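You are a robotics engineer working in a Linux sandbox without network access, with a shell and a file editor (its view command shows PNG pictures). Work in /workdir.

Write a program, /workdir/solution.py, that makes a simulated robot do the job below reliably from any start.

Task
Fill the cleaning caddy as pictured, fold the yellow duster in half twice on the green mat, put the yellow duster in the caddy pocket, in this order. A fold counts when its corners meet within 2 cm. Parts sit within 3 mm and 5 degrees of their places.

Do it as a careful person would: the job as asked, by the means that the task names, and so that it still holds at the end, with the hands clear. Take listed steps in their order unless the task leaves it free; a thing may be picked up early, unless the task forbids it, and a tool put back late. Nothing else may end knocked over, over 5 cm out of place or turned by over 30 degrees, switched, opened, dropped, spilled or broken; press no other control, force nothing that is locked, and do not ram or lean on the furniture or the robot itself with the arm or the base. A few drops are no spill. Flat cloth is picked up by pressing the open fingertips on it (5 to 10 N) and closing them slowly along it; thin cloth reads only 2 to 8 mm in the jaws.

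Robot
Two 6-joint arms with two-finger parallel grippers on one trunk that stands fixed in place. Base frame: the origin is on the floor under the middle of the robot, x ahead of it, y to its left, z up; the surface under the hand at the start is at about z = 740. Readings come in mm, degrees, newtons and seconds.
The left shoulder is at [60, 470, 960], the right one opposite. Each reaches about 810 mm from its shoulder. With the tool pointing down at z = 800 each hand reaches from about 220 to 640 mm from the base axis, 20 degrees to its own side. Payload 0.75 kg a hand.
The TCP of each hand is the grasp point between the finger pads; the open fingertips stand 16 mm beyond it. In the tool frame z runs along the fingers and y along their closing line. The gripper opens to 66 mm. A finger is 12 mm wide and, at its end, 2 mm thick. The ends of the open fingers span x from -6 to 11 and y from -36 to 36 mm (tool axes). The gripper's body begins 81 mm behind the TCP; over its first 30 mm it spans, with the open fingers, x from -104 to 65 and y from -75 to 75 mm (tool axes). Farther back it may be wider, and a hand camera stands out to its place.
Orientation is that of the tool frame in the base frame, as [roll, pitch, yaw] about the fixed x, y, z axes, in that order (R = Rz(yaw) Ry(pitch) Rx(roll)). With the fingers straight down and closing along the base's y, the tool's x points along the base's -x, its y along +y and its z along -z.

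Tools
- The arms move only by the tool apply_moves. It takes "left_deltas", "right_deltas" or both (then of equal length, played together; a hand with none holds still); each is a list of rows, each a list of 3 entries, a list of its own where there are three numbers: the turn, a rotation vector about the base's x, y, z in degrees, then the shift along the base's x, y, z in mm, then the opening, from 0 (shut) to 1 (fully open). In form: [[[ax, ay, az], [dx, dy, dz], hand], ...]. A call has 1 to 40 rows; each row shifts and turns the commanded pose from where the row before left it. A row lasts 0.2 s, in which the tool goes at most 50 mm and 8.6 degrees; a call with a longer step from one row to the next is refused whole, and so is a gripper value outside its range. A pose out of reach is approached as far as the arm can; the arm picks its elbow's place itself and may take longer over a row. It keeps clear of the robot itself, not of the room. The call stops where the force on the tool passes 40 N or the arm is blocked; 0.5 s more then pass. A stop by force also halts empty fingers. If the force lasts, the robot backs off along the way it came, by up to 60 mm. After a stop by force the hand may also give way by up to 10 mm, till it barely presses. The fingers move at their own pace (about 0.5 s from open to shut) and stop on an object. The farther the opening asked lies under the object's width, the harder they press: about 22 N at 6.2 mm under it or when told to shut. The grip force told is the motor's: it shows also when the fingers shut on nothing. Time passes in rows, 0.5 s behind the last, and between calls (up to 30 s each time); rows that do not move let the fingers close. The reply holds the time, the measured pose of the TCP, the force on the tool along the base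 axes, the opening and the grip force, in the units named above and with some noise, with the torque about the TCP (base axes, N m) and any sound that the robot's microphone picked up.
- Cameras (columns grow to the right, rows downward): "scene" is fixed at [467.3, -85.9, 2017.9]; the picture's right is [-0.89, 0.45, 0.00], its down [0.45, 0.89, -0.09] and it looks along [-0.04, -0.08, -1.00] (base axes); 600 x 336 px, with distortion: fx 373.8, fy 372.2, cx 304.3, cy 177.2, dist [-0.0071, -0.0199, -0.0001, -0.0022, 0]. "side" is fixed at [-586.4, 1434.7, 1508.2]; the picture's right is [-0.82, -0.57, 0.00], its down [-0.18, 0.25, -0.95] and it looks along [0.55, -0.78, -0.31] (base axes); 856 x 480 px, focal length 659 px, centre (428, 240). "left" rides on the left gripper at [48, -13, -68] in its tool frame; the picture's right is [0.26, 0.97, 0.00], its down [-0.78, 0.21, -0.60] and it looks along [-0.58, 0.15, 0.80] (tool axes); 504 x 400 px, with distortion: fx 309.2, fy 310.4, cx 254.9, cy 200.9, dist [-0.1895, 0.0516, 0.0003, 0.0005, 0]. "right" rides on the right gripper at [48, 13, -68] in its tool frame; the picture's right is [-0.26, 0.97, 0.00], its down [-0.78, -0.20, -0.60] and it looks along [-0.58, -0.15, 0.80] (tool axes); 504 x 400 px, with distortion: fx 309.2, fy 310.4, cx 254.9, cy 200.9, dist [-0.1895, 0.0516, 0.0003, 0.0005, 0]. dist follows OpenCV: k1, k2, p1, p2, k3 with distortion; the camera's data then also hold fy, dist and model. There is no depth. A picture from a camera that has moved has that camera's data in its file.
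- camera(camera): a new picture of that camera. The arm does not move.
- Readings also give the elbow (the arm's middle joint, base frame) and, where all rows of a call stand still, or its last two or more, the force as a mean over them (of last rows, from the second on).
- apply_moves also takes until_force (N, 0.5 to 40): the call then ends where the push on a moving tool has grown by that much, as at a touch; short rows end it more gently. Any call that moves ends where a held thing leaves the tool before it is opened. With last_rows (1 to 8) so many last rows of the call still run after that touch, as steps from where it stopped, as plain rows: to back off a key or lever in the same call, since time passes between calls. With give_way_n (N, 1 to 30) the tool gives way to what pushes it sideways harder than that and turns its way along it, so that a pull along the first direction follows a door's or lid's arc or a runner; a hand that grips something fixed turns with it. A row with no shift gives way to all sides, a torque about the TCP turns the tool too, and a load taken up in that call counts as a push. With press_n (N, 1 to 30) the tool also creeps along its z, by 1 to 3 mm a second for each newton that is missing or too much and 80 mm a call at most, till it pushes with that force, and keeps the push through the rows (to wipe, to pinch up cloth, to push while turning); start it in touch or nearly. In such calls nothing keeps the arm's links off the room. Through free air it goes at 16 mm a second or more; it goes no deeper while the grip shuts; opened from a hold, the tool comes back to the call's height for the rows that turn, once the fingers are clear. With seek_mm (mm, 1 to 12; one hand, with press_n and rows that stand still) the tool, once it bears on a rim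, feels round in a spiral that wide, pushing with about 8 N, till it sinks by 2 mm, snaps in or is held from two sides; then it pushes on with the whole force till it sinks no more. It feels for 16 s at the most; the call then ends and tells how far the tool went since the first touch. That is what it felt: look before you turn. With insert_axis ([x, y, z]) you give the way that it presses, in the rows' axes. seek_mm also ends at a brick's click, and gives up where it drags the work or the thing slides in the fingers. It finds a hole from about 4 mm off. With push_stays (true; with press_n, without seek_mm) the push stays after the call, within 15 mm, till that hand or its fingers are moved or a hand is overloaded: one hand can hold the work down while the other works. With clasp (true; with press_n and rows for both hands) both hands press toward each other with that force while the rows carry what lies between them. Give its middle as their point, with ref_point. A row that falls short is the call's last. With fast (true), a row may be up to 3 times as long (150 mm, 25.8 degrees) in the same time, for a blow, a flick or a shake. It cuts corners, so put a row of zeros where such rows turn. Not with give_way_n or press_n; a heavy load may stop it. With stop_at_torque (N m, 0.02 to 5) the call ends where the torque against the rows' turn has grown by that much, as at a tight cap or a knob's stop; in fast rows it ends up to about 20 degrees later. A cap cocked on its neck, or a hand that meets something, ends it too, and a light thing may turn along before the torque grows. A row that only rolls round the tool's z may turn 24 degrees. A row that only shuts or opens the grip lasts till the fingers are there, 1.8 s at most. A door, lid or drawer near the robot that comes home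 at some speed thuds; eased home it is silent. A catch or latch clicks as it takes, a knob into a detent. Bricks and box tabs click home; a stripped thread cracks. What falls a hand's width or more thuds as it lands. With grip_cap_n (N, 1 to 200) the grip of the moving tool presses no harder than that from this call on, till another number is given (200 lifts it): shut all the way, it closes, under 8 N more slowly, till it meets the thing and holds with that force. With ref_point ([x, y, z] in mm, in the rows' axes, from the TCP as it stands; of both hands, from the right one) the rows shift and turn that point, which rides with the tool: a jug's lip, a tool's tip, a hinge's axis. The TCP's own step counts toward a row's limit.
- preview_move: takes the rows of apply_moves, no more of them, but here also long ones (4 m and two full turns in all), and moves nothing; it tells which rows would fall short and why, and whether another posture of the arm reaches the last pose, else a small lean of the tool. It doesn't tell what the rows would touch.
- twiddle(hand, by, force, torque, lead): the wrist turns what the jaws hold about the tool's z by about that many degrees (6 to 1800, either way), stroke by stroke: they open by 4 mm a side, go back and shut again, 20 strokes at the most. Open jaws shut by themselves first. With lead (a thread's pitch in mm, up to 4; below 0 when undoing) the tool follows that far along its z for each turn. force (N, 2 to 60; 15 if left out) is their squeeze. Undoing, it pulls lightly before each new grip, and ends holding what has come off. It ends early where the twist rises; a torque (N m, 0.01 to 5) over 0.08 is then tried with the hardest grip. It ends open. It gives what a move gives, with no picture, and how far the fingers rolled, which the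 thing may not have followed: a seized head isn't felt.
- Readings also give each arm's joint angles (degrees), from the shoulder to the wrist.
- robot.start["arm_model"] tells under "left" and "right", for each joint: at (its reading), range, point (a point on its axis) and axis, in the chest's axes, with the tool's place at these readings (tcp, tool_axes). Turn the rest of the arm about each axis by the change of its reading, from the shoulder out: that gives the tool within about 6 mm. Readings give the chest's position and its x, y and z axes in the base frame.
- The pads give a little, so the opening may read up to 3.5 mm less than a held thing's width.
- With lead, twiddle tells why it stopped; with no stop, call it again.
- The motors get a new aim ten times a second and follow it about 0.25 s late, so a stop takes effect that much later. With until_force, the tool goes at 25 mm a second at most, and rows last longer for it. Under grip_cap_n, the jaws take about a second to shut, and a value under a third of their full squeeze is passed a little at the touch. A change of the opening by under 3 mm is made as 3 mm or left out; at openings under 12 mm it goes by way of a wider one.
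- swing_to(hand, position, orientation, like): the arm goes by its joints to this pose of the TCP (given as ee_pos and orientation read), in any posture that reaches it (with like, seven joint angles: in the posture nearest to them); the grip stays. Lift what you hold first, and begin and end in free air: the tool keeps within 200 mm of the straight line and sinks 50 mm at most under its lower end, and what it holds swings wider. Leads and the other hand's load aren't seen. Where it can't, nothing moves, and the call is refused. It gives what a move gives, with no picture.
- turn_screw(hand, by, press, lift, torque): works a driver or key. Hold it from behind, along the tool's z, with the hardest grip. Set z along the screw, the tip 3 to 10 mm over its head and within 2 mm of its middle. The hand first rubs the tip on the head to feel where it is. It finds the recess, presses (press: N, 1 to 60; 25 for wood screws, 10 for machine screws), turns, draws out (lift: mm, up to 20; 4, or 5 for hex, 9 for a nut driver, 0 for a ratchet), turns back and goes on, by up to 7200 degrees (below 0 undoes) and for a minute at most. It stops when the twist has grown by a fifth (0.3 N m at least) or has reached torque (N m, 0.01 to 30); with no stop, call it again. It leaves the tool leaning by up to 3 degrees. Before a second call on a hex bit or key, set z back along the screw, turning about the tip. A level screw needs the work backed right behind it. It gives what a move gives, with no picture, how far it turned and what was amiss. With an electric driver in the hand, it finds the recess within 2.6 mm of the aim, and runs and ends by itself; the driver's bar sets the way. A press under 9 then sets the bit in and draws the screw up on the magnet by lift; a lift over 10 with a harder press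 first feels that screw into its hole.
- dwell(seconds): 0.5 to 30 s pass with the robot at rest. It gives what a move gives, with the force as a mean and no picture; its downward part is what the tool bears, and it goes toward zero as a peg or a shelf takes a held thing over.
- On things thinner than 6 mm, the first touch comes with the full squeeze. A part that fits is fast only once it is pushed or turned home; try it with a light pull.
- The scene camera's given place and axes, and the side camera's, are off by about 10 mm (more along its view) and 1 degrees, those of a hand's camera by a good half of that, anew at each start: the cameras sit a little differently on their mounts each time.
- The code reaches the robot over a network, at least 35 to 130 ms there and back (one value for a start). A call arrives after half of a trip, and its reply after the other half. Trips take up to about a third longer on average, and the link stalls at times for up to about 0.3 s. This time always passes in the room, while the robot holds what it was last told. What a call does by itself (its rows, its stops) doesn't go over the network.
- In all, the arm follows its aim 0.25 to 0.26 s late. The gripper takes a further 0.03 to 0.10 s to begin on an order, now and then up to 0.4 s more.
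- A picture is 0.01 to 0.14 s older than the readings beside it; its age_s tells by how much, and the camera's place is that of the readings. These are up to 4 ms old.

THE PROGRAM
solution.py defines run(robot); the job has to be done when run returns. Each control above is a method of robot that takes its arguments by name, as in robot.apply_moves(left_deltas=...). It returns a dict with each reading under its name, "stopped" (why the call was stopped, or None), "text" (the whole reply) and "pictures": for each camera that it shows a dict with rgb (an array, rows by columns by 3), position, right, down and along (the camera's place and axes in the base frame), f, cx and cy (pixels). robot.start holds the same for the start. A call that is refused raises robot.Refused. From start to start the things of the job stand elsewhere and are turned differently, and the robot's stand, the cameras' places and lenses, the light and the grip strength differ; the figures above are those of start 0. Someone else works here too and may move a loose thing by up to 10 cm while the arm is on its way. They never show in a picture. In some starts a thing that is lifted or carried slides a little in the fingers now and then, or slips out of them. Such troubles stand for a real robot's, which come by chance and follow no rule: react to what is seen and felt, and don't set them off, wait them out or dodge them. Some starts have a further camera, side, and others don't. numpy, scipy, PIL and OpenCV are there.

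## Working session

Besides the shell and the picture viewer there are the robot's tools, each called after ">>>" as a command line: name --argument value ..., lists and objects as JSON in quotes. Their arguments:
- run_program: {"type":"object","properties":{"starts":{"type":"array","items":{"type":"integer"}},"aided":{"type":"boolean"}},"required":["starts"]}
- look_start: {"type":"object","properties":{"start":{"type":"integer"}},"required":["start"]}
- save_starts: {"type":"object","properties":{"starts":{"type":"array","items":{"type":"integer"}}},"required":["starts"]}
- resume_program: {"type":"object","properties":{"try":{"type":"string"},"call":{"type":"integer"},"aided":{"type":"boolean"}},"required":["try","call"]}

Start 0 reads:
clock: 0.0
left_ee_pos: [393.8, 605.2, 944.8]
left_orientation: [-179.3, -1.6, -179.9]
left_wrist_force: [-0.9, -1.1, -0.4]
left_moment: [0.0, -0.02, -0.02]
left_opening: 66.1
left_grip_force: 0.1
left_joint angles: [-22.1, 5.2, 0.0, 106.1, 0.0, 70.4, -22.0]
left_elbow: [140.1, 502.8, 1252.8]
right_ee_pos: [382.1, -385.5, 1009.0]
right_orientation: [-179.8, -0.7, -179.9]
right_wrist_force: [-0.5, -0.4, 0.6]
right_moment: [0.02, 0.01, 0.0]
right_opening: 66.1
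right_grip_force: 0.1
right_joint angles: [14.7, -3.6, 0.0, 104.1, 0.0, 80.3, 14.6]
right_elbow: [99.0, -460.1, 1263.1]
chest position: [-0.0, -0.2, 960.0]
chest axes: [[1.0, 0.0, 0.0], [0.0, 1.0, 0.0], [0.0, 0.0, 1.0]]
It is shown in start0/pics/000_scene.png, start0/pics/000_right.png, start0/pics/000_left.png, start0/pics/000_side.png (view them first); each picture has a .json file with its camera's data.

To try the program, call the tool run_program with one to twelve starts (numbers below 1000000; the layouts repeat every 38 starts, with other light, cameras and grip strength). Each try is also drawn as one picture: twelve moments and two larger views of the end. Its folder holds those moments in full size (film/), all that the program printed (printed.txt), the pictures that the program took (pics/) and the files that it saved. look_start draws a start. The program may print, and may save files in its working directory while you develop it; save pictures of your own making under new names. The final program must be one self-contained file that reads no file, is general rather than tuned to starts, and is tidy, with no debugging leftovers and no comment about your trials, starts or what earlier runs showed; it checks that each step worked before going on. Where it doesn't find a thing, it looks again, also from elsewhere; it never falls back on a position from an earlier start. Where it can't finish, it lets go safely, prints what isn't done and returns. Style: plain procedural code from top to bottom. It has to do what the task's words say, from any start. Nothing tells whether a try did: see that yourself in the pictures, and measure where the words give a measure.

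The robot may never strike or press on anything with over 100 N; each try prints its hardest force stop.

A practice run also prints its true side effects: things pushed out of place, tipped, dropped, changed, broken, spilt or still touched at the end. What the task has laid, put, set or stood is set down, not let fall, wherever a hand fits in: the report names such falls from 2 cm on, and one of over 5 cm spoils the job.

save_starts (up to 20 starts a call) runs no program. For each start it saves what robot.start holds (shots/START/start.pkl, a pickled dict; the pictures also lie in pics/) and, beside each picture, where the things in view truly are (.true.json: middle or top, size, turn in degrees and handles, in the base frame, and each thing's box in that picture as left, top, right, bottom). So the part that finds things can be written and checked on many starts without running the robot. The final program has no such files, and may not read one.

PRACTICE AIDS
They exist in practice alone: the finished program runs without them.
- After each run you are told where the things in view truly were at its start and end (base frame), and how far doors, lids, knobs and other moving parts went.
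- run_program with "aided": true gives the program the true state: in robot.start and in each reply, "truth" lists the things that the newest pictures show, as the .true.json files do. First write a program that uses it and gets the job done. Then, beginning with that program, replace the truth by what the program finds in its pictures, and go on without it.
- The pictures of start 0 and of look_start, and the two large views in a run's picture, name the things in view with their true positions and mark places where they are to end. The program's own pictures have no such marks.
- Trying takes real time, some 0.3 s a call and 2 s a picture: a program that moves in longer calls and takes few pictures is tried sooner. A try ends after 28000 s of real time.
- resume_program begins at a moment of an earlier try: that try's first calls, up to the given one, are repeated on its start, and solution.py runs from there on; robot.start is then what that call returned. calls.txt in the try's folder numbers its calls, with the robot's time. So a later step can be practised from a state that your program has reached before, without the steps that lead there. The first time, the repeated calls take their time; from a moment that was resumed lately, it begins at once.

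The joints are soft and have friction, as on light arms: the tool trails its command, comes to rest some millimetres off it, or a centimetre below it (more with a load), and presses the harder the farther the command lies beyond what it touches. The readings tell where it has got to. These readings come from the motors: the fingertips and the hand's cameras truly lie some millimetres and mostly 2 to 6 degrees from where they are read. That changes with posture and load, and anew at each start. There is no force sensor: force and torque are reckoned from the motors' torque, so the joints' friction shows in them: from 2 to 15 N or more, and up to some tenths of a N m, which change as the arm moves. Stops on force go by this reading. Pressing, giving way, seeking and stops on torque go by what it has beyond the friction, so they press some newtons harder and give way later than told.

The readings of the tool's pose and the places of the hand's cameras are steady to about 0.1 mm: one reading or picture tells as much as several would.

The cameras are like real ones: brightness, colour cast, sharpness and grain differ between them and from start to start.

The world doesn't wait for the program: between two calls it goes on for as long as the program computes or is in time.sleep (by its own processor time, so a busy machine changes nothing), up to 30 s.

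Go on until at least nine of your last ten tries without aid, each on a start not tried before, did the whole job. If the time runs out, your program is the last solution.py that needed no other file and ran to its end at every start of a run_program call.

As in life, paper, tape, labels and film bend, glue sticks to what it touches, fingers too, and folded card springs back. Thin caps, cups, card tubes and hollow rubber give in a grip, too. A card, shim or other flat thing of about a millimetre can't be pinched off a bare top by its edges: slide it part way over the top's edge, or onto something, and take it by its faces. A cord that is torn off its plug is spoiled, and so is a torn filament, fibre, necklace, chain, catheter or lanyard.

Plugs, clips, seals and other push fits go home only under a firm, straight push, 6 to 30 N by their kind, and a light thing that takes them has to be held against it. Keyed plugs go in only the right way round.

```bash
cd /workdir; ls -laR . | head -50; cat start0/pics/*.json; nproc; free -g; python3 -c "import cv2, numpy, scipy; print(cv2.__version__, numpy.__version__, scipy.__version__)"
```

```text
.:
total 16
drwxr-xr-x  4 agent agent 4096 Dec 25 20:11 .
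drwxr-xr-x 22 root  root  4096 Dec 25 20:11 ..
drwxr-xr-x  2 agent agent 4096 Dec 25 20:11 pics
drwxr-xr-x  3 agent agent 4096 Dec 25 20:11 start0

./pics:
total 8
drwxr-xr-x 2 agent agent 4096 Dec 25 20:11 .
drwxr-xr-x 4 agent agent 4096 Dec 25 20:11 ..

./start0:
total 12
drwxr-xr-x 3 agent agent 4096 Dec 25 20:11 .
drwxr-xr-x 4 agent agent 4096 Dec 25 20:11 ..
drwxr-xr-x 2 agent agent 4096 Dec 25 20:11 pics

./start0/pics:
total 1552
drwxr-xr-x 2 agent agent   4096 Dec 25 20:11 .
drwxr-xr-x 3 agent agent   4096 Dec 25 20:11 ..
-rw-r--r-- 1 agent agent    275 Jan  1  1970 000_left.json
-rw-r--r-- 1 agent agent 304866 Jan  1  1970 000_left.png
-rw-r--r-- 1 agent agent    276 Jan  1  1970 000_right.json
-rw-r--r-- 1 agent agent 313605 Jan  1  1970 000_right.png
-rw-r--r-- 1 agent agent    277 Jan  1  1970 000_scene.json
-rw-r--r-- 1 agent agent 322280 Jan  1  1970 000_scene.png
-rw-r--r-- 1 agent agent    198 Jan  1  1970 000_side.json
-rw-r--r-- 1 agent agent 614607 Jan  1  1970 000_side.png
{"position": [347.7, 593.5, 1013.3], "right": [-0.2577, 0.9661, -0.0063], "down": [0.7909, 0.2148, 0.5731], "along": [0.5551, 0.1427, -0.8195], "f": 309.2, "cx": 254.9, "cy": 200.9, "fy": 310.4, "dist": [-0.1895, 0.0516, 0.0003, 0.0005, 0], "model": "radial", "age_s": 0.097}{"position": [334.7, -372.4, 1078.0], "right": [0.2544, 0.967, -0.0087], "down": [0.7831, -0.2007, 0.5886], "along": [0.5675, -0.1565, -0.8084], "f": 309.2, "cx": 254.9, "cy": 200.9, "fy": 310.4, "dist": [-0.1895, 0.0516, 0.0003, 0.0005, 0], "model": "radial", "age_s": 0.091}{"position": [467.3, -85.9, 2017.9], "right": [-0.8934, 0.4492, 0.0], "down": [0.4474, 0.8897, -0.0908], "along": [-0.0408, -0.0811, -0.9959], "f": 373.8, "cx": 304.3, "cy": 177.2, "fy": 372.2, "dist": [-0.0071, -0.0199, -0.0001, -0.0022, 0],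 "model": "radial", "age_s": 0.081}{"position": [-586.4, 1434.7, 1508.2], "right": [-0.819, -0.5738, 0.0], "down": [-0.1778, 0.2537, -0.9508], "along": [0.5456, -0.7787, -0.3098], "f": 659.4, "cx": 428.0, "cy": 240.0, "age_s": 0.101}2
               total        used        free      shared  buff/cache   available
Mem:               3           0           3           0           0           3
Swap:              0           0           0
4.12.0 2.3.5 1.16.1
```

View /workdir/start0/pics/000_scene.png

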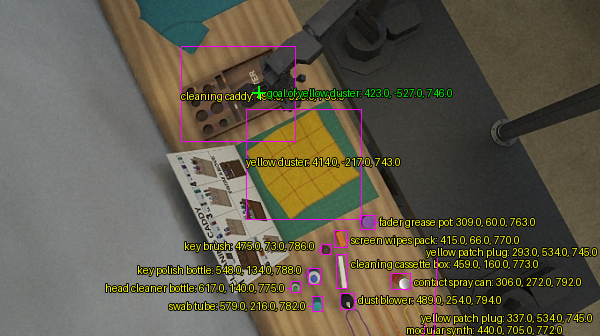

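View /workdir/start0/pics/000_right.png

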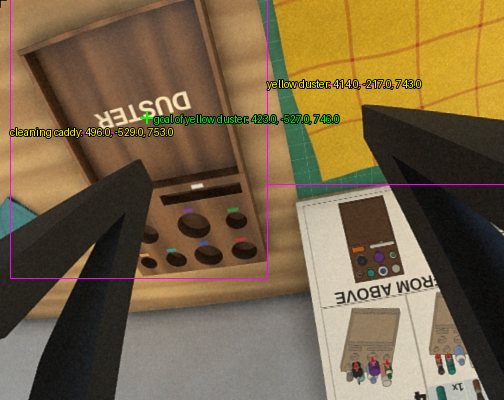

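View /workdir/start0/pics/000_left.png

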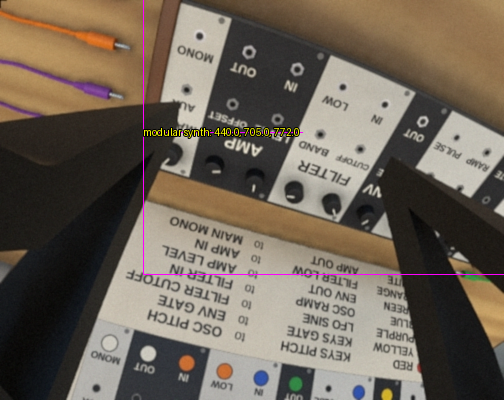

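View /workdir/start0/pics/000_side.png

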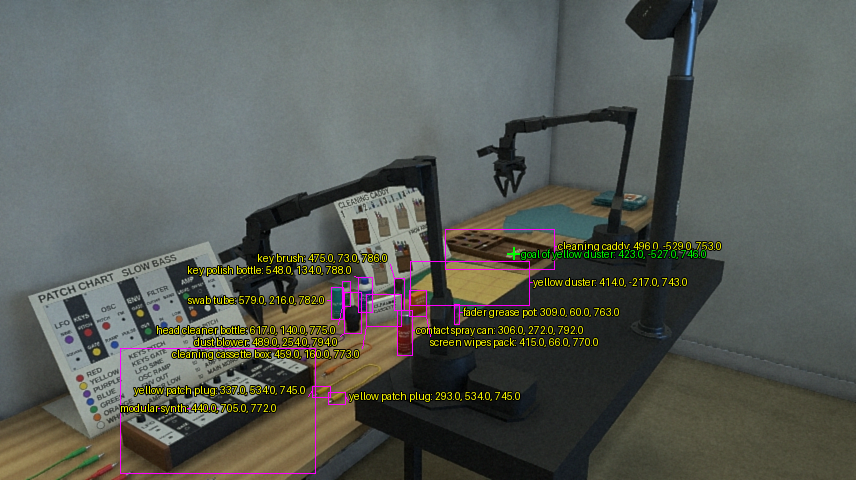

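>>> save_starts --starts '[0,1,2,3,4,5,6,7,8,9,10,11,12,13,14,15,16,17,18,19]'

```text
shots/0: start.pkl, pics/000_scene.true.json, pics/000_right.true.json, pics/000_left.true.json, pics/000_side.true.json
shots/1: start.pkl, pics/000_scene.true.json, pics/000_right.true.json, pics/000_left.true.json, pics/000_side.true.json
shots/2: start.pkl, pics/000_scene.true.json, pics/000_right.true.json, pics/000_left.true.json, pics/000_side.true.json
shots/3: start.pkl, pics/000_scene.true.json, pics/000_right.true.json, pics/000_left.true.json, pics/000_side.true.json
shots/4: start.pkl, pics/000_scene.true.json, pics/000_right.true.json, pics/000_left.true.json, pics/000_side.true.json
shots/5: start.pkl, pics/000_scene.true.json, pics/000_right.true.json, pics/000_left.true.json, pics/000_side.true.json
shots/6: start.pkl, pics/000_scene.true.json, pics/000_right.true.json, pics/000_left.true.json, pics/000_side.true.json
shots/7: start.pkl, pics/000_scene.true.json, pics/000_right.true.json, pics/000_left.true.json, pics/000_side.true.json
shots/8: start.pkl, pics/000_scene.true.json, pics/000_right.true.json, pics/000_left.true.json, pics/000_side.true.json
shots/9: start.pkl, pics/000_scene.true.json, pics/000_right.true.json, pics/000_left.true.json, pics/000_side.true.json
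shots/10: start.pkl, pics/000_scene.true.json, pics/000_right.true.json, pics/000_left.true.json, pics/000_side.true.json
shots/11: start.pkl, pics/000_scene.true.json, pics/000_right.true.json, pics/000_left.true.json, pics/000_side.true.json
shots/12: start.pkl, pics/000_scene.true.json, pics/000_right.true.json, pics/000_left.true.json, pics/000_side.true.json
shots/13: start.pkl, pics/000_scene.true.json, pics/000_right.true.json, pics/000_left.true.json, pics/000_side.true.json
shots/14: start.pkl, pics/000_scene.true.json, pics/000_right.true.json, pics/000_left.true.json, pics/000_side.true.json
shots/15: start.pkl, pics/000_scene.true.json, pics/000_right.true.json, pics/000_left.true.json, pics/000_side.true.json
shots/16: start.pkl, pics/000_scene.true.json, pics/000_right.true.json, pics/000_left.true.json, pics/000_side.true.json
shots/17: start.pkl, pics/000_scene.true.json, pics/000_right.true.json, pics/000_left.true.json, pics/000_side.true.json
shots/18: start.pkl, pics/000_scene.true.json, pics/000_right.true.json, pics/000_left.true.json, pics/000_side.true.json
shots/19: start.pkl, pics/000_scene.true.json, pics/000_right.true.json, pics/000_left.true.json, pics/000_side.true.json
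```

>>> save_starts --starts '[20,21,22,23,24,25,26,27,28,29,30,31,32,33,34,35,36,37]'

```text
shots/20: start.pkl, pics/000_scene.true.json, pics/000_right.true.json, pics/000_left.true.json, pics/000_side.true.json
shots/21: start.pkl, pics/000_scene.true.json, pics/000_right.true.json, pics/000_left.true.json, pics/000_side.true.json
shots/22: start.pkl, pics/000_scene.true.json, pics/000_right.true.json, pics/000_left.true.json, pics/000_side.true.json
shots/23: start.pkl, pics/000_scene.true.json, pics/000_right.true.json, pics/000_left.true.json, pics/000_side.true.json
shots/24: start.pkl, pics/000_scene.true.json, pics/000_right.true.json, pics/000_left.true.json, pics/000_side.true.json
shots/25: start.pkl, pics/000_scene.true.json, pics/000_right.true.json, pics/000_left.true.json, pics/000_side.true.json
shots/26: start.pkl, pics/000_scene.true.json, pics/000_right.true.json, pics/000_left.true.json, pics/000_side.true.json
shots/27: start.pkl, pics/000_scene.true.json, pics/000_right.true.json, pics/000_left.true.json, pics/000_side.true.json
shots/28: start.pkl, pics/000_scene.true.json, pics/000_right.true.json, pics/000_left.true.json, pics/000_side.true.json
shots/29: start.pkl, pics/000_scene.true.json, pics/000_right.true.json, pics/000_left.true.json, pics/000_side.true.json
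shots/30: start.pkl, pics/000_scene.true.json, pics/000_right.true.json, pics/000_left.true.json, pics/000_side.true.json
shots/31: start.pkl, pics/000_scene.true.json, pics/000_right.true.json, pics/000_left.true.json, pics/000_side.true.json
shots/32: start.pkl, pics/000_scene.true.json, pics/000_right.true.json, pics/000_left.true.json, pics/000_side.true.json
shots/33: start.pkl, pics/000_scene.true.json, pics/000_right.true.json, pics/000_left.true.json, pics/000_side.true.json
shots/34: start.pkl, pics/000_scene.true.json, pics/000_right.true.json, pics/000_left.true.json, pics/000_side.true.json
shots/35: start.pkl, pics/000_scene.true.json, pics/000_right.true.json, pics/000_left.true.json, pics/000_side.true.json
shots/36: start.pkl, pics/000_scene.true.json, pics/000_right.true.json, pics/000_left.true.json, pics/000_side.true.json
shots/37: start.pkl, pics/000_scene.true.json, pics/000_right.true.json, pics/000_left.true.json, pics/000_side.true.json
```

```bash
cd /workdir; ls shots/0 shots/0/pics; python3 -c "
import json
for c in ['scene','right','left','side']:
    print(c); 
    d=json.load(open(f'shots/0/pics/000_{c}.true.json'))
    if isinstance(d,list):
        for t in d: print(t)
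    else: print(d)
import pickle
s=pickle.load(open('shots/0/start.pkl','rb'))
for k,v in s.items():
    if k!='pictures': print(k,v)
print({k:list(v.keys()) for k,v in s['pictures'].items()})
"
```

```text
shots/0:
pics
start.pkl

shots/0/pics:
000_left.json
000_left.png
000_left.true.json
000_right.json
000_right.png
000_right.true.json
000_scene.json
000_scene.png
000_scene.true.json
000_side.json
000_side.png
000_side.true.json
scene
{'time_s': 0.0, 'things': [{'name': 'cleaning caddy', 'centre': [496.0, -529.0, 753.0], 'size': [200.0, 347.0, 26.0], 'yaw': -92.0, 'tilt': 0, 'foot_top_z': [740.0, 766.0], 'box': [181, 46, 295, 141]}, {'name': 'contact spray can', 'centre': [306.0, 272.0, 792.0], 'size': [35.0, 35.0, 105.0], 'yaw': -56.0, 'tilt': 0, 'foot_top_z': [740.0, 845.0], 'box': [391, 273, 410, 289]}, {'name': 'key polish bottle', 'centre': [548.0, 134.0, 788.0], 'size': [40.0, 40.0, 96.0], 'yaw': 142.0, 'tilt': 0, 'foot_top_z': [740.0, 836.0], 'box': [308, 268, 320, 284]}, {'name': 'swab tube', 'centre': [579.0, 216.0, 782.0], 'size': [30.0, 30.0, 85.0], 'yaw': -48.0, 'tilt': 0, 'foot_top_z': [740.0, 825.0], 'box': [312, 296, 322, 311]}, {'name': 'key brush', 'centre': [475.0, 73.0, 786.0], 'size': [27.0, 27.0, 92.0], 'yaw': -59.0, 'tilt': 0, 'foot_top_z': [740.0, 832.0], 'box': [321, 244, 331, 254]}, {'name': 'head cleaner bottle', 'centre': [617.0, 140.0, 775.0], 'size': [27.0, 27.0, 70.0], 'yaw': -5.0, 'tilt': 0, 'foot_top_z': [740.0, 810.0], 'box': [291, 281, 300, 292]}, {'name': 'fader grease pot', 'centre': [309.0, 60.0, 763.0], 'size': [43.0, 43.0, 46.0], 'yaw': -157.0, 'tilt': 0, 'foot_top_z': [740.0, 786.0], 'box': [360, 215, 375, 229]}, {'name': 'dust blower', 'centre': [489.0, 254.0, 794.0], 'size': [44.0, 44.0, 108.0], 'yaw': -165.0, 'tilt': 0, 'foot_top_z':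 [740.0, 848.0], 'box': [340, 293, 354, 309]}, {'name': 'cleaning cassette box', 'centre': [459.0, 160.0, 773.0], 'size': [102.0, 14.0, 66.0], 'yaw': -109.0, 'tilt': 0, 'foot_top_z': [740.0, 806.0], 'box': [336, 254, 347, 288]}, {'name': 'screen wipes pack', 'centre': [415.0, 66.0, 770.0], 'size': [50.0, 20.0, 60.0], 'yaw': -98.0, 'tilt': 0, 'foot_top_z': [740.0, 800.0], 'box': [334, 230, 347, 247]}, {'name': 'yellow duster', 'centre': [414.0, -217.0, 743.0], 'corners': [[252.0, -90.0, 743.0], [285.0, -369.0, 744.0], [567.0, -340.0, 743.0], [534.0, -61.0, 743.0]], 'top_z': 745.0, 'own_corners': [[252.0, -90.0, 743.0], [285.0, -369.0, 744.0], [567.0, -340.0, 743.0], [534.0, -61.0, 743.0]], 'lies_open': 1.0, 'box': [246, 109, 361, 219]}, {'name': 'green mat', 'top': [410.0, -185.0, 742.0], 'size': [380.0, 360.0], 'yaw': -90.0}, {'name': 'caddy pocket', 'top': [423.0, -527.0, 746.0], 'size': [188.0, 188.0], 'yaw': -92.0}, {'name': 'modular synth', 'centre': [440.0, 705.0, 772.0], 'size': [374.0, 140.0, 64.0], 'yaw': -90.0, 'tilt': 0, 'foot_top_z': [740.0, 804.0], 'box': [406, 354, 417, 359]}, {'name': 'yellow patch plug', 'centre': [337.0, 534.0, 745.0], 'size': [10.0, 10.0, 50.0], 'yaw': -176.0, 'tilt': 90, 'foot_top_z': [740.0, 750.0], 'box': [421, 347, 429, 359]}, {'name': 'yellow patch plug', 'centre': [293.0, 534.0, 745.0], 'size': [10.0, 10.0, 50.0], 'yaw': -177.0, 'tilt': 90, 'foot_top_z': [740.0, 750.0], 'box': [433, 340, 441, 354]}]}
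right
{'time_s': 0.0, 'things': [{'name': 'cleaning caddy', 'centre': [496.0, -529.0, 753.0], 'size': [200.0, 347.0, 26.0], 'yaw': -92.0, 'tilt': 0, 'foot_top_z': [740.0, 766.0], 'box': [10, -11, 267, 278]}, {'name': 'contact spray can', 'centre': [306.0, 272.0, 792.0], 'size': [35.0, 35.0, 105.0], 'yaw': -56.0, 'tilt': 0, 'foot_top_z': [740.0, 845.0]}, {'name': 'key polish bottle', 'centre': [548.0, 134.0, 788.0], 'size': [40.0, 40.0, 96.0], 'yaw': 142.0, 'tilt': 0, 'foot_top_z': [740.0, 836.0]}, {'name': 'swab tube', 'centre': [579.0, 216.0, 782.0], 'size': [30.0, 30.0, 85.0], 'yaw': -48.0, 'tilt': 0, 'foot_top_z': [740.0, 825.0]}, {'name': 'key brush', 'centre': [475.0, 73.0, 786.0], 'size': [27.0, 27.0, 92.0], 'yaw': -59.0, 'tilt': 0, 'foot_top_z': [740.0, 832.0]}, {'name': 'head cleaner bottle', 'centre': [617.0, 140.0, 775.0], 'size': [27.0, 27.0, 70.0], 'yaw': -5.0, 'tilt': 0, 'foot_top_z': [740.0, 810.0]}, {'name': 'fader grease pot', 'centre': [309.0, 60.0, 763.0], 'size': [43.0, 43.0, 46.0], 'yaw': -157.0, 'tilt': 0, 'foot_top_z': [740.0, 786.0]}, {'name': 'dust blower', 'centre': [489.0, 254.0, 794.0], 'size': [44.0, 44.0, 108.0], 'yaw': -165.0, 'tilt': 0, 'foot_top_z': [740.0, 848.0]}, {'name': 'cleaning cassette box', 'centre': [459.0, 160.0, 773.0], 'size': [102.0, 14.0, 66.0], 'yaw': -109.0, 'tilt': 0, 'foot_top_z': [740.0, 806.0]}, {'name': 'screen wipes pack', 'centre': [415.0, 66.0, 770.0], 'size': [50.0, 20.0, 60.0], 'yaw': -98.0, 'tilt': 0, 'foot_top_z': [740.0, 800.0]}, {'name': 'yellow duster', 'centre': [414.0, -217.0, 743.0], 'corners': [[252.0, -90.0, 743.0], [285.0, -369.0, 744.0], [567.0, -340.0, 743.0], [534.0, -61.0, 743.0]], 'top_z': 745.0, 'own_corners': [[252.0, -90.0, 743.0], [285.0, -369.0, 744.0], [567.0, -340.0, 743.0], [534.0, -61.0,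 743.0]], 'lies_open': 1.0, 'box': [267, -18, 521, 184]}, {'name': 'green mat', 'top': [410.0, -185.0, 742.0], 'size': [380.0, 360.0], 'yaw': -90.0}, {'name': 'caddy pocket', 'top': [423.0, -527.0, 746.0], 'size': [188.0, 188.0], 'yaw': -92.0}, {'name': 'modular synth', 'centre': [440.0, 705.0, 772.0], 'size': [374.0, 140.0, 64.0], 'yaw': -90.0, 'tilt': 0, 'foot_top_z': [740.0, 804.0]}, {'name': 'yellow patch plug', 'centre': [337.0, 534.0, 745.0], 'size': [10.0, 10.0, 50.0], 'yaw': -176.0, 'tilt': 90, 'foot_top_z': [740.0, 750.0]}, {'name': 'yellow patch plug', 'centre': [293.0, 534.0, 745.0], 'size': [10.0, 10.0, 50.0], 'yaw': -177.0, 'tilt': 90, 'foot_top_z': [740.0, 750.0]}]}
left
{'time_s': 0.0, 'things': [{'name': 'cleaning caddy', 'centre': [496.0, -529.0, 753.0], 'size': [200.0, 347.0, 26.0], 'yaw': -92.0, 'tilt': 0, 'foot_top_z': [740.0, 766.0]}, {'name': 'contact spray can', 'centre': [306.0, 272.0, 792.0], 'size': [35.0, 35.0, 105.0], 'yaw': -56.0, 'tilt': 0, 'foot_top_z': [740.0, 845.0]}, {'name': 'key polish bottle', 'centre': [548.0, 134.0, 788.0], 'size': [40.0, 40.0, 96.0], 'yaw': 142.0, 'tilt': 0, 'foot_top_z': [740.0, 836.0]}, {'name': 'swab tube', 'centre': [579.0, 216.0, 782.0], 'size': [30.0, 30.0, 85.0], 'yaw': -48.0, 'tilt': 0, 'foot_top_z': [740.0, 825.0]}, {'name': 'key brush', 'centre': [475.0, 73.0, 786.0], 'size': [27.0, 27.0, 92.0], 'yaw': -59.0, 'tilt': 0, 'foot_top_z': [740.0, 832.0]}, {'name': 'head cleaner bottle', 'centre': [617.0, 140.0, 775.0], 'size': [27.0, 27.0, 70.0], 'yaw': -5.0, 'tilt': 0, 'foot_top_z': [740.0, 810.0]}, {'name': 'fader grease pot', 'centre': [309.0, 60.0, 763.0], 'size': [43.0, 43.0, 46.0], 'yaw': -157.0, 'tilt': 0, 'foot_top_z': [740.0, 786.0]}, {'name': 'dust blower', 'centre': [489.0, 254.0, 794.0], 'size': [44.0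, 44.0, 108.0], 'yaw': -165.0, 'tilt': 0, 'foot_top_z': [740.0, 848.0]}, {'name': 'cleaning cassette box', 'centre': [459.0, 160.0, 773.0], 'size': [102.0, 14.0, 66.0], 'yaw': -109.0, 'tilt': 0, 'foot_top_z': [740.0, 806.0]}, {'name': 'screen wipes pack', 'centre': [415.0, 66.0, 770.0], 'size': [50.0, 20.0, 60.0], 'yaw': -98.0, 'tilt': 0, 'foot_top_z': [740.0, 800.0]}, {'name': 'yellow duster', 'centre': [414.0, -217.0, 743.0], 'corners': [[252.0, -90.0, 743.0], [285.0, -369.0, 744.0], [567.0, -340.0, 743.0], [534.0, -61.0, 743.0]], 'top_z': 745.0, 'own_corners': [[252.0, -90.0, 743.0], [285.0, -369.0, 744.0], [567.0, -340.0, 743.0], [534.0, -61.0, 743.0]], 'lies_open': 1.0}, {'name': 'green mat', 'top': [410.0, -185.0, 742.0], 'size': [380.0, 360.0], 'yaw': -90.0}, {'name': 'caddy pocket', 'top': [423.0, -527.0, 746.0], 'size': [188.0, 188.0], 'yaw': -92.0}, {'name': 'modular synth', 'centre': [440.0, 705.0, 772.0], 'size': [374.0, 140.0, 64.0], 'yaw': -90.0, 'tilt': 0, 'foot_top_z': [740.0, 804.0], 'box': [143, -10, 520, 274]}, {'name': 'yellow patch plug', 'centre': [337.0, 534.0, 745.0], 'size': [10.0, 10.0, 50.0], 'yaw': -176.0, 'tilt': 90, 'foot_top_z': [740.0, 750.0]}, {'name': 'yellow patch plug', 'centre': [293.0, 534.0, 745.0], 'size': [10.0, 10.0, 50.0], 'yaw': -177.0, 'tilt': 90, 'foot_top_z': [740.0, 750.0]}]}
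side
{'time_s': 0.0, 'things': [{'name': 'cleaning caddy', 'centre': [496.0, -529.0, 753.0], 'size': [200.0, 347.0, 26.0], 'yaw': -92.0, 'tilt': 0, 'foot_top_z': [740.0, 766.0], 'box': [445, 229, 554, 269]}, {'name': 'contact spray can', 'centre': [306.0, 272.0, 792.0], 'size': [35.0, 35.0, 105.0], 'yaw': -56.0, 'tilt': 0, 'foot_top_z': [740.0, 845.0], 'box': [397, 310, 412, 355]}, {'name': 'key polish bottle', 'centre': [548.0, 134.0, 788.0], 'size': [40.0, 40.0, 96.0], 'yaw': 142.0, 'tilt': 0, 'foot_top_z': [740.0, 836.0], 'box': [358, 277, 372, 312]}, {'name': 'swab tube', 'centre': [579.0, 216.0, 782.0], 'size': [30.0, 30.0, 85.0], 'yaw': -48.0, 'tilt': 0, 'foot_top_z': [740.0, 825.0], 'box': [331, 287, 343, 319]}, {'name': 'key brush', 'centre': [475.0, 73.0, 786.0], 'size': [27.0, 27.0, 92.0], 'yaw': -59.0, 'tilt': 0, 'foot_top_z': [740.0, 832.0], 'box': [394, 278, 404, 310]}, {'name': 'head cleaner bottle', 'centre': [617.0, 140.0, 775.0], 'size': [27.0, 27.0, 70.0], 'yaw': -5.0, 'tilt': 0, 'foot_top_z': [740.0, 810.0], 'box': [342, 281, 350, 306]}, {'name': 'fader grease pot', 'centre': [309.0, 60.0, 763.0], 'size': [43.0, 43.0, 46.0], 'yaw': -157.0, 'tilt': 0, 'foot_top_z': [740.0, 786.0], 'box': [454, 304, 459, 324]}, {'name': 'dust blower', 'centre': [489.0, 254.0, 794.0], 'size': [44.0, 44.0, 108.0], 'yaw': -165.0, 'tilt': 0, 'foot_top_z': [740.0, 848.0], 'box': [344, 292, 361, 333]}, {'name': 'cleaning cassette box', 'centre': [459.0, 160.0, 773.0], 'size': [102.0, 14.0, 66.0], 'yaw': -109.0, 'tilt': 0, 'foot_top_z': [740.0, 806.0], 'box': [366, 294, 401, 326]}, {'name': 'screen wipes pack', 'centre': [415.0, 66.0, 770.0], 'size': [50.0, 20.0, 60.0], 'yaw': -98.0, 'tilt': 0, 'foot_top_z': [740.0, 800.0], 'box': [409, 290, 426, 316]}, {'name': 'yellow duster',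 'centre': [414.0, -217.0, 743.0], 'corners': [[252.0, -90.0, 743.0], [285.0, -369.0, 744.0], [567.0, -340.0, 743.0], [534.0, -61.0, 743.0]], 'top_z': 745.0, 'own_corners': [[252.0, -90.0, 743.0], [285.0, -369.0, 744.0], [567.0, -340.0, 743.0], [534.0, -61.0, 743.0]], 'lies_open': 1.0, 'box': [410, 261, 529, 305]}, {'name': 'green mat', 'top': [410.0, -185.0, 742.0], 'size': [380.0, 360.0], 'yaw': -90.0}, {'name': 'caddy pocket', 'top': [423.0, -527.0, 746.0], 'size': [188.0, 188.0], 'yaw': -92.0}, {'name': 'modular synth', 'centre': [440.0, 705.0, 772.0], 'size': [374.0, 140.0, 64.0], 'yaw': -90.0, 'tilt': 0, 'foot_top_z': [740.0, 804.0], 'box': [120, 348, 315, 473]}, {'name': 'yellow patch plug', 'centre': [337.0, 534.0, 745.0], 'size': [10.0, 10.0, 50.0], 'yaw': -176.0, 'tilt': 90, 'foot_top_z': [740.0, 750.0], 'box': [312, 386, 330, 397]}, {'name': 'yellow patch plug', 'centre': [293.0, 534.0, 745.0], 'size': [10.0, 10.0, 50.0], 'yaw': -177.0, 'tilt': 90, 'foot_top_z': [740.0, 750.0], 'box': [328, 392, 345, 404]}]}
stopped None
text clock: 0.0
left_ee_pos: [393.8, 605.2, 944.8]
left_orientation: [-179.3, -1.6, -179.9]
left_wrist_force: [-0.9, -1.1, -0.4]
left_moment: [0.0, -0.02, -0.02]
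left_opening: 66.1
left_grip_force: 0.1
left_joint angles: [-22.1, 5.2, 0.0, 106.1, 0.0, 70.4, -22.0]
left_elbow: [140.1, 502.8, 1252.8]
right_ee_pos: [382.1, -385.5, 1009.0]
right_orientation: [-179.8, -0.7, -179.9]
right_wrist_force: [-0.5, -0.4, 0.6]
right_moment: [0.02, 0.01, 0.0]
right_opening: 66.1
right_grip_force: 0.1
right_joint angles: [14.7, -3.6, 0.0, 104.1, 0.0, 80.3, 14.6]
right_elbow: [99.0, -460.1, 1263.1]
chest position: [-0.0, -0.2, 960.0]
chest axes: [[1.0, 0.0, 0.0], [0.0, 1.0, 0.0], [0.0, 0.0, 1.0]]
clock 0.0
left_ee_pos [393.8, 605.2, 944.8]
left_orientation [-179.3, -1.6, -179.9]
left_wrist_force [-0.9, -1.1, -0.4]
left_moment [0.0, -0.02, -0.02]
left_opening 66.1
left_grip_force 0.1
left_joint angles [-22.1, 5.2, 0.0, 106.1, 0.0, 70.4, -22.0]
left_elbow [140.1, 502.8, 1252.8]
right_ee_pos [382.1, -385.5, 1009.0]
right_orientation [-179.8, -0.7, -179.9]
right_wrist_force [-0.5, -0.4, 0.6]
right_moment [0.02, 0.01, 0.0]
right_opening 66.1
right_grip_force 0.1
right_joint angles [14.7, -3.6, 0.0, 104.1, 0.0, 80.3, 14.6]
right_elbow [99.0, -460.1, 1263.1]
chest position [-0.0, -0.2, 960.0]
chest axes [[1.0, 0.0, 0.0], [0.0, 1.0, 0.0], [0.0, 0.0, 1.0]]
arm_model {'left': {'at': [-22.06, 5.23, 0.0, 106.05, 0.01, 70.45, -21.97], 'range': [[-175.0, 175.0], [-104.0, 70.0], [0.0, 0.0], [2.0, 178.0], [-175.0, 175.0], [-105.0, 126.0], [-175.0, 175.0]], 'point': [[60.0, 470.0, -48.1], [60.0, 470.0, 0.0], [60.0, 470.0, 0.0], [140.3, 502.5, 293.3], [313.0, 572.5, 220.7], [399.4, 607.5, 184.4], [396.5, 606.3, 79.7]], 'axis': [[0.0, 0.0, -1.0], [-0.3755, 0.9268, 0.0], [0.0, 0.0, 0.0], [-0.3755, 0.9268, 0.0], [-0.8636, -0.3499, 0.363], [-0.3756, 0.9268, -0.0001], [0.028, 0.0115, 0.9995]], 'slides': [False, False, False, False, False, False, False], 'tcp': [393.9, 605.2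, -15.3], 'tool_axes': [[-0.9996, -0.0022, 0.0272], [-0.0025, 0.9999, -0.0114], [-0.0272, -0.0115, -0.9996]]}, 'right': {'at': [14.73, -3.6, 0.0, 104.07, -0.03, 80.34, 14.56], 'range': [[-175.0, 175.0], [-104.0, 70.0], [0.0, 0.0], [2.0, 178.0], [-175.0, 175.0], [-105.0, 126.0], [-175.0, 175.0]], 'point': [[60.0, -470.0, -48.0], [60.0, -470.0, 0.0], [60.0, -470.0, 0.0], [99.3, -459.7, 303.1], [289.5, -409.7, 266.8], [384.6, -384.7, 248.6], [383.2, -385.1, 143.9]], 'axis': [[0.0, 0.0, 1.0], [-0.2542, 0.9671, 0.0], [0.0, 0.0, 0.0], [-0.2542, 0.9671, 0.0], [0.951, 0.25, -0.1817], [-0.2543, 0.9671, -0.0005], [-0.0135, -0.004, -0.9999]], 'slides': [False, False, False, False, False, False, False], 'tcp': [382.0, -385.5, 48.9], 'tool_axes': [[-0.9999, -0.0022, 0.0127], [-0.0022, 1.0, -0.004], [-0.0127, -0.004, -0.9999]]}}
{'scene': ['position', 'right', 'down', 'along', 'f', 'cx', 'cy', 'fy', 'dist', 'model', 'age_s', 'rgb'], 'right': ['position', 'right', 'down', 'along', 'f', 'cx', 'cy', 'fy', 'dist', 'model', 'age_s', 'rgb'], 'left': ['position', 'right', 'down', 'along', 'f', 'cx', 'cy', 'fy', 'dist', 'model', 'age_s', 'rgb'], 'side': ['position', 'right', 'down', 'along', 'f', 'cx', 'cy', 'age_s', 'rgb']}
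```

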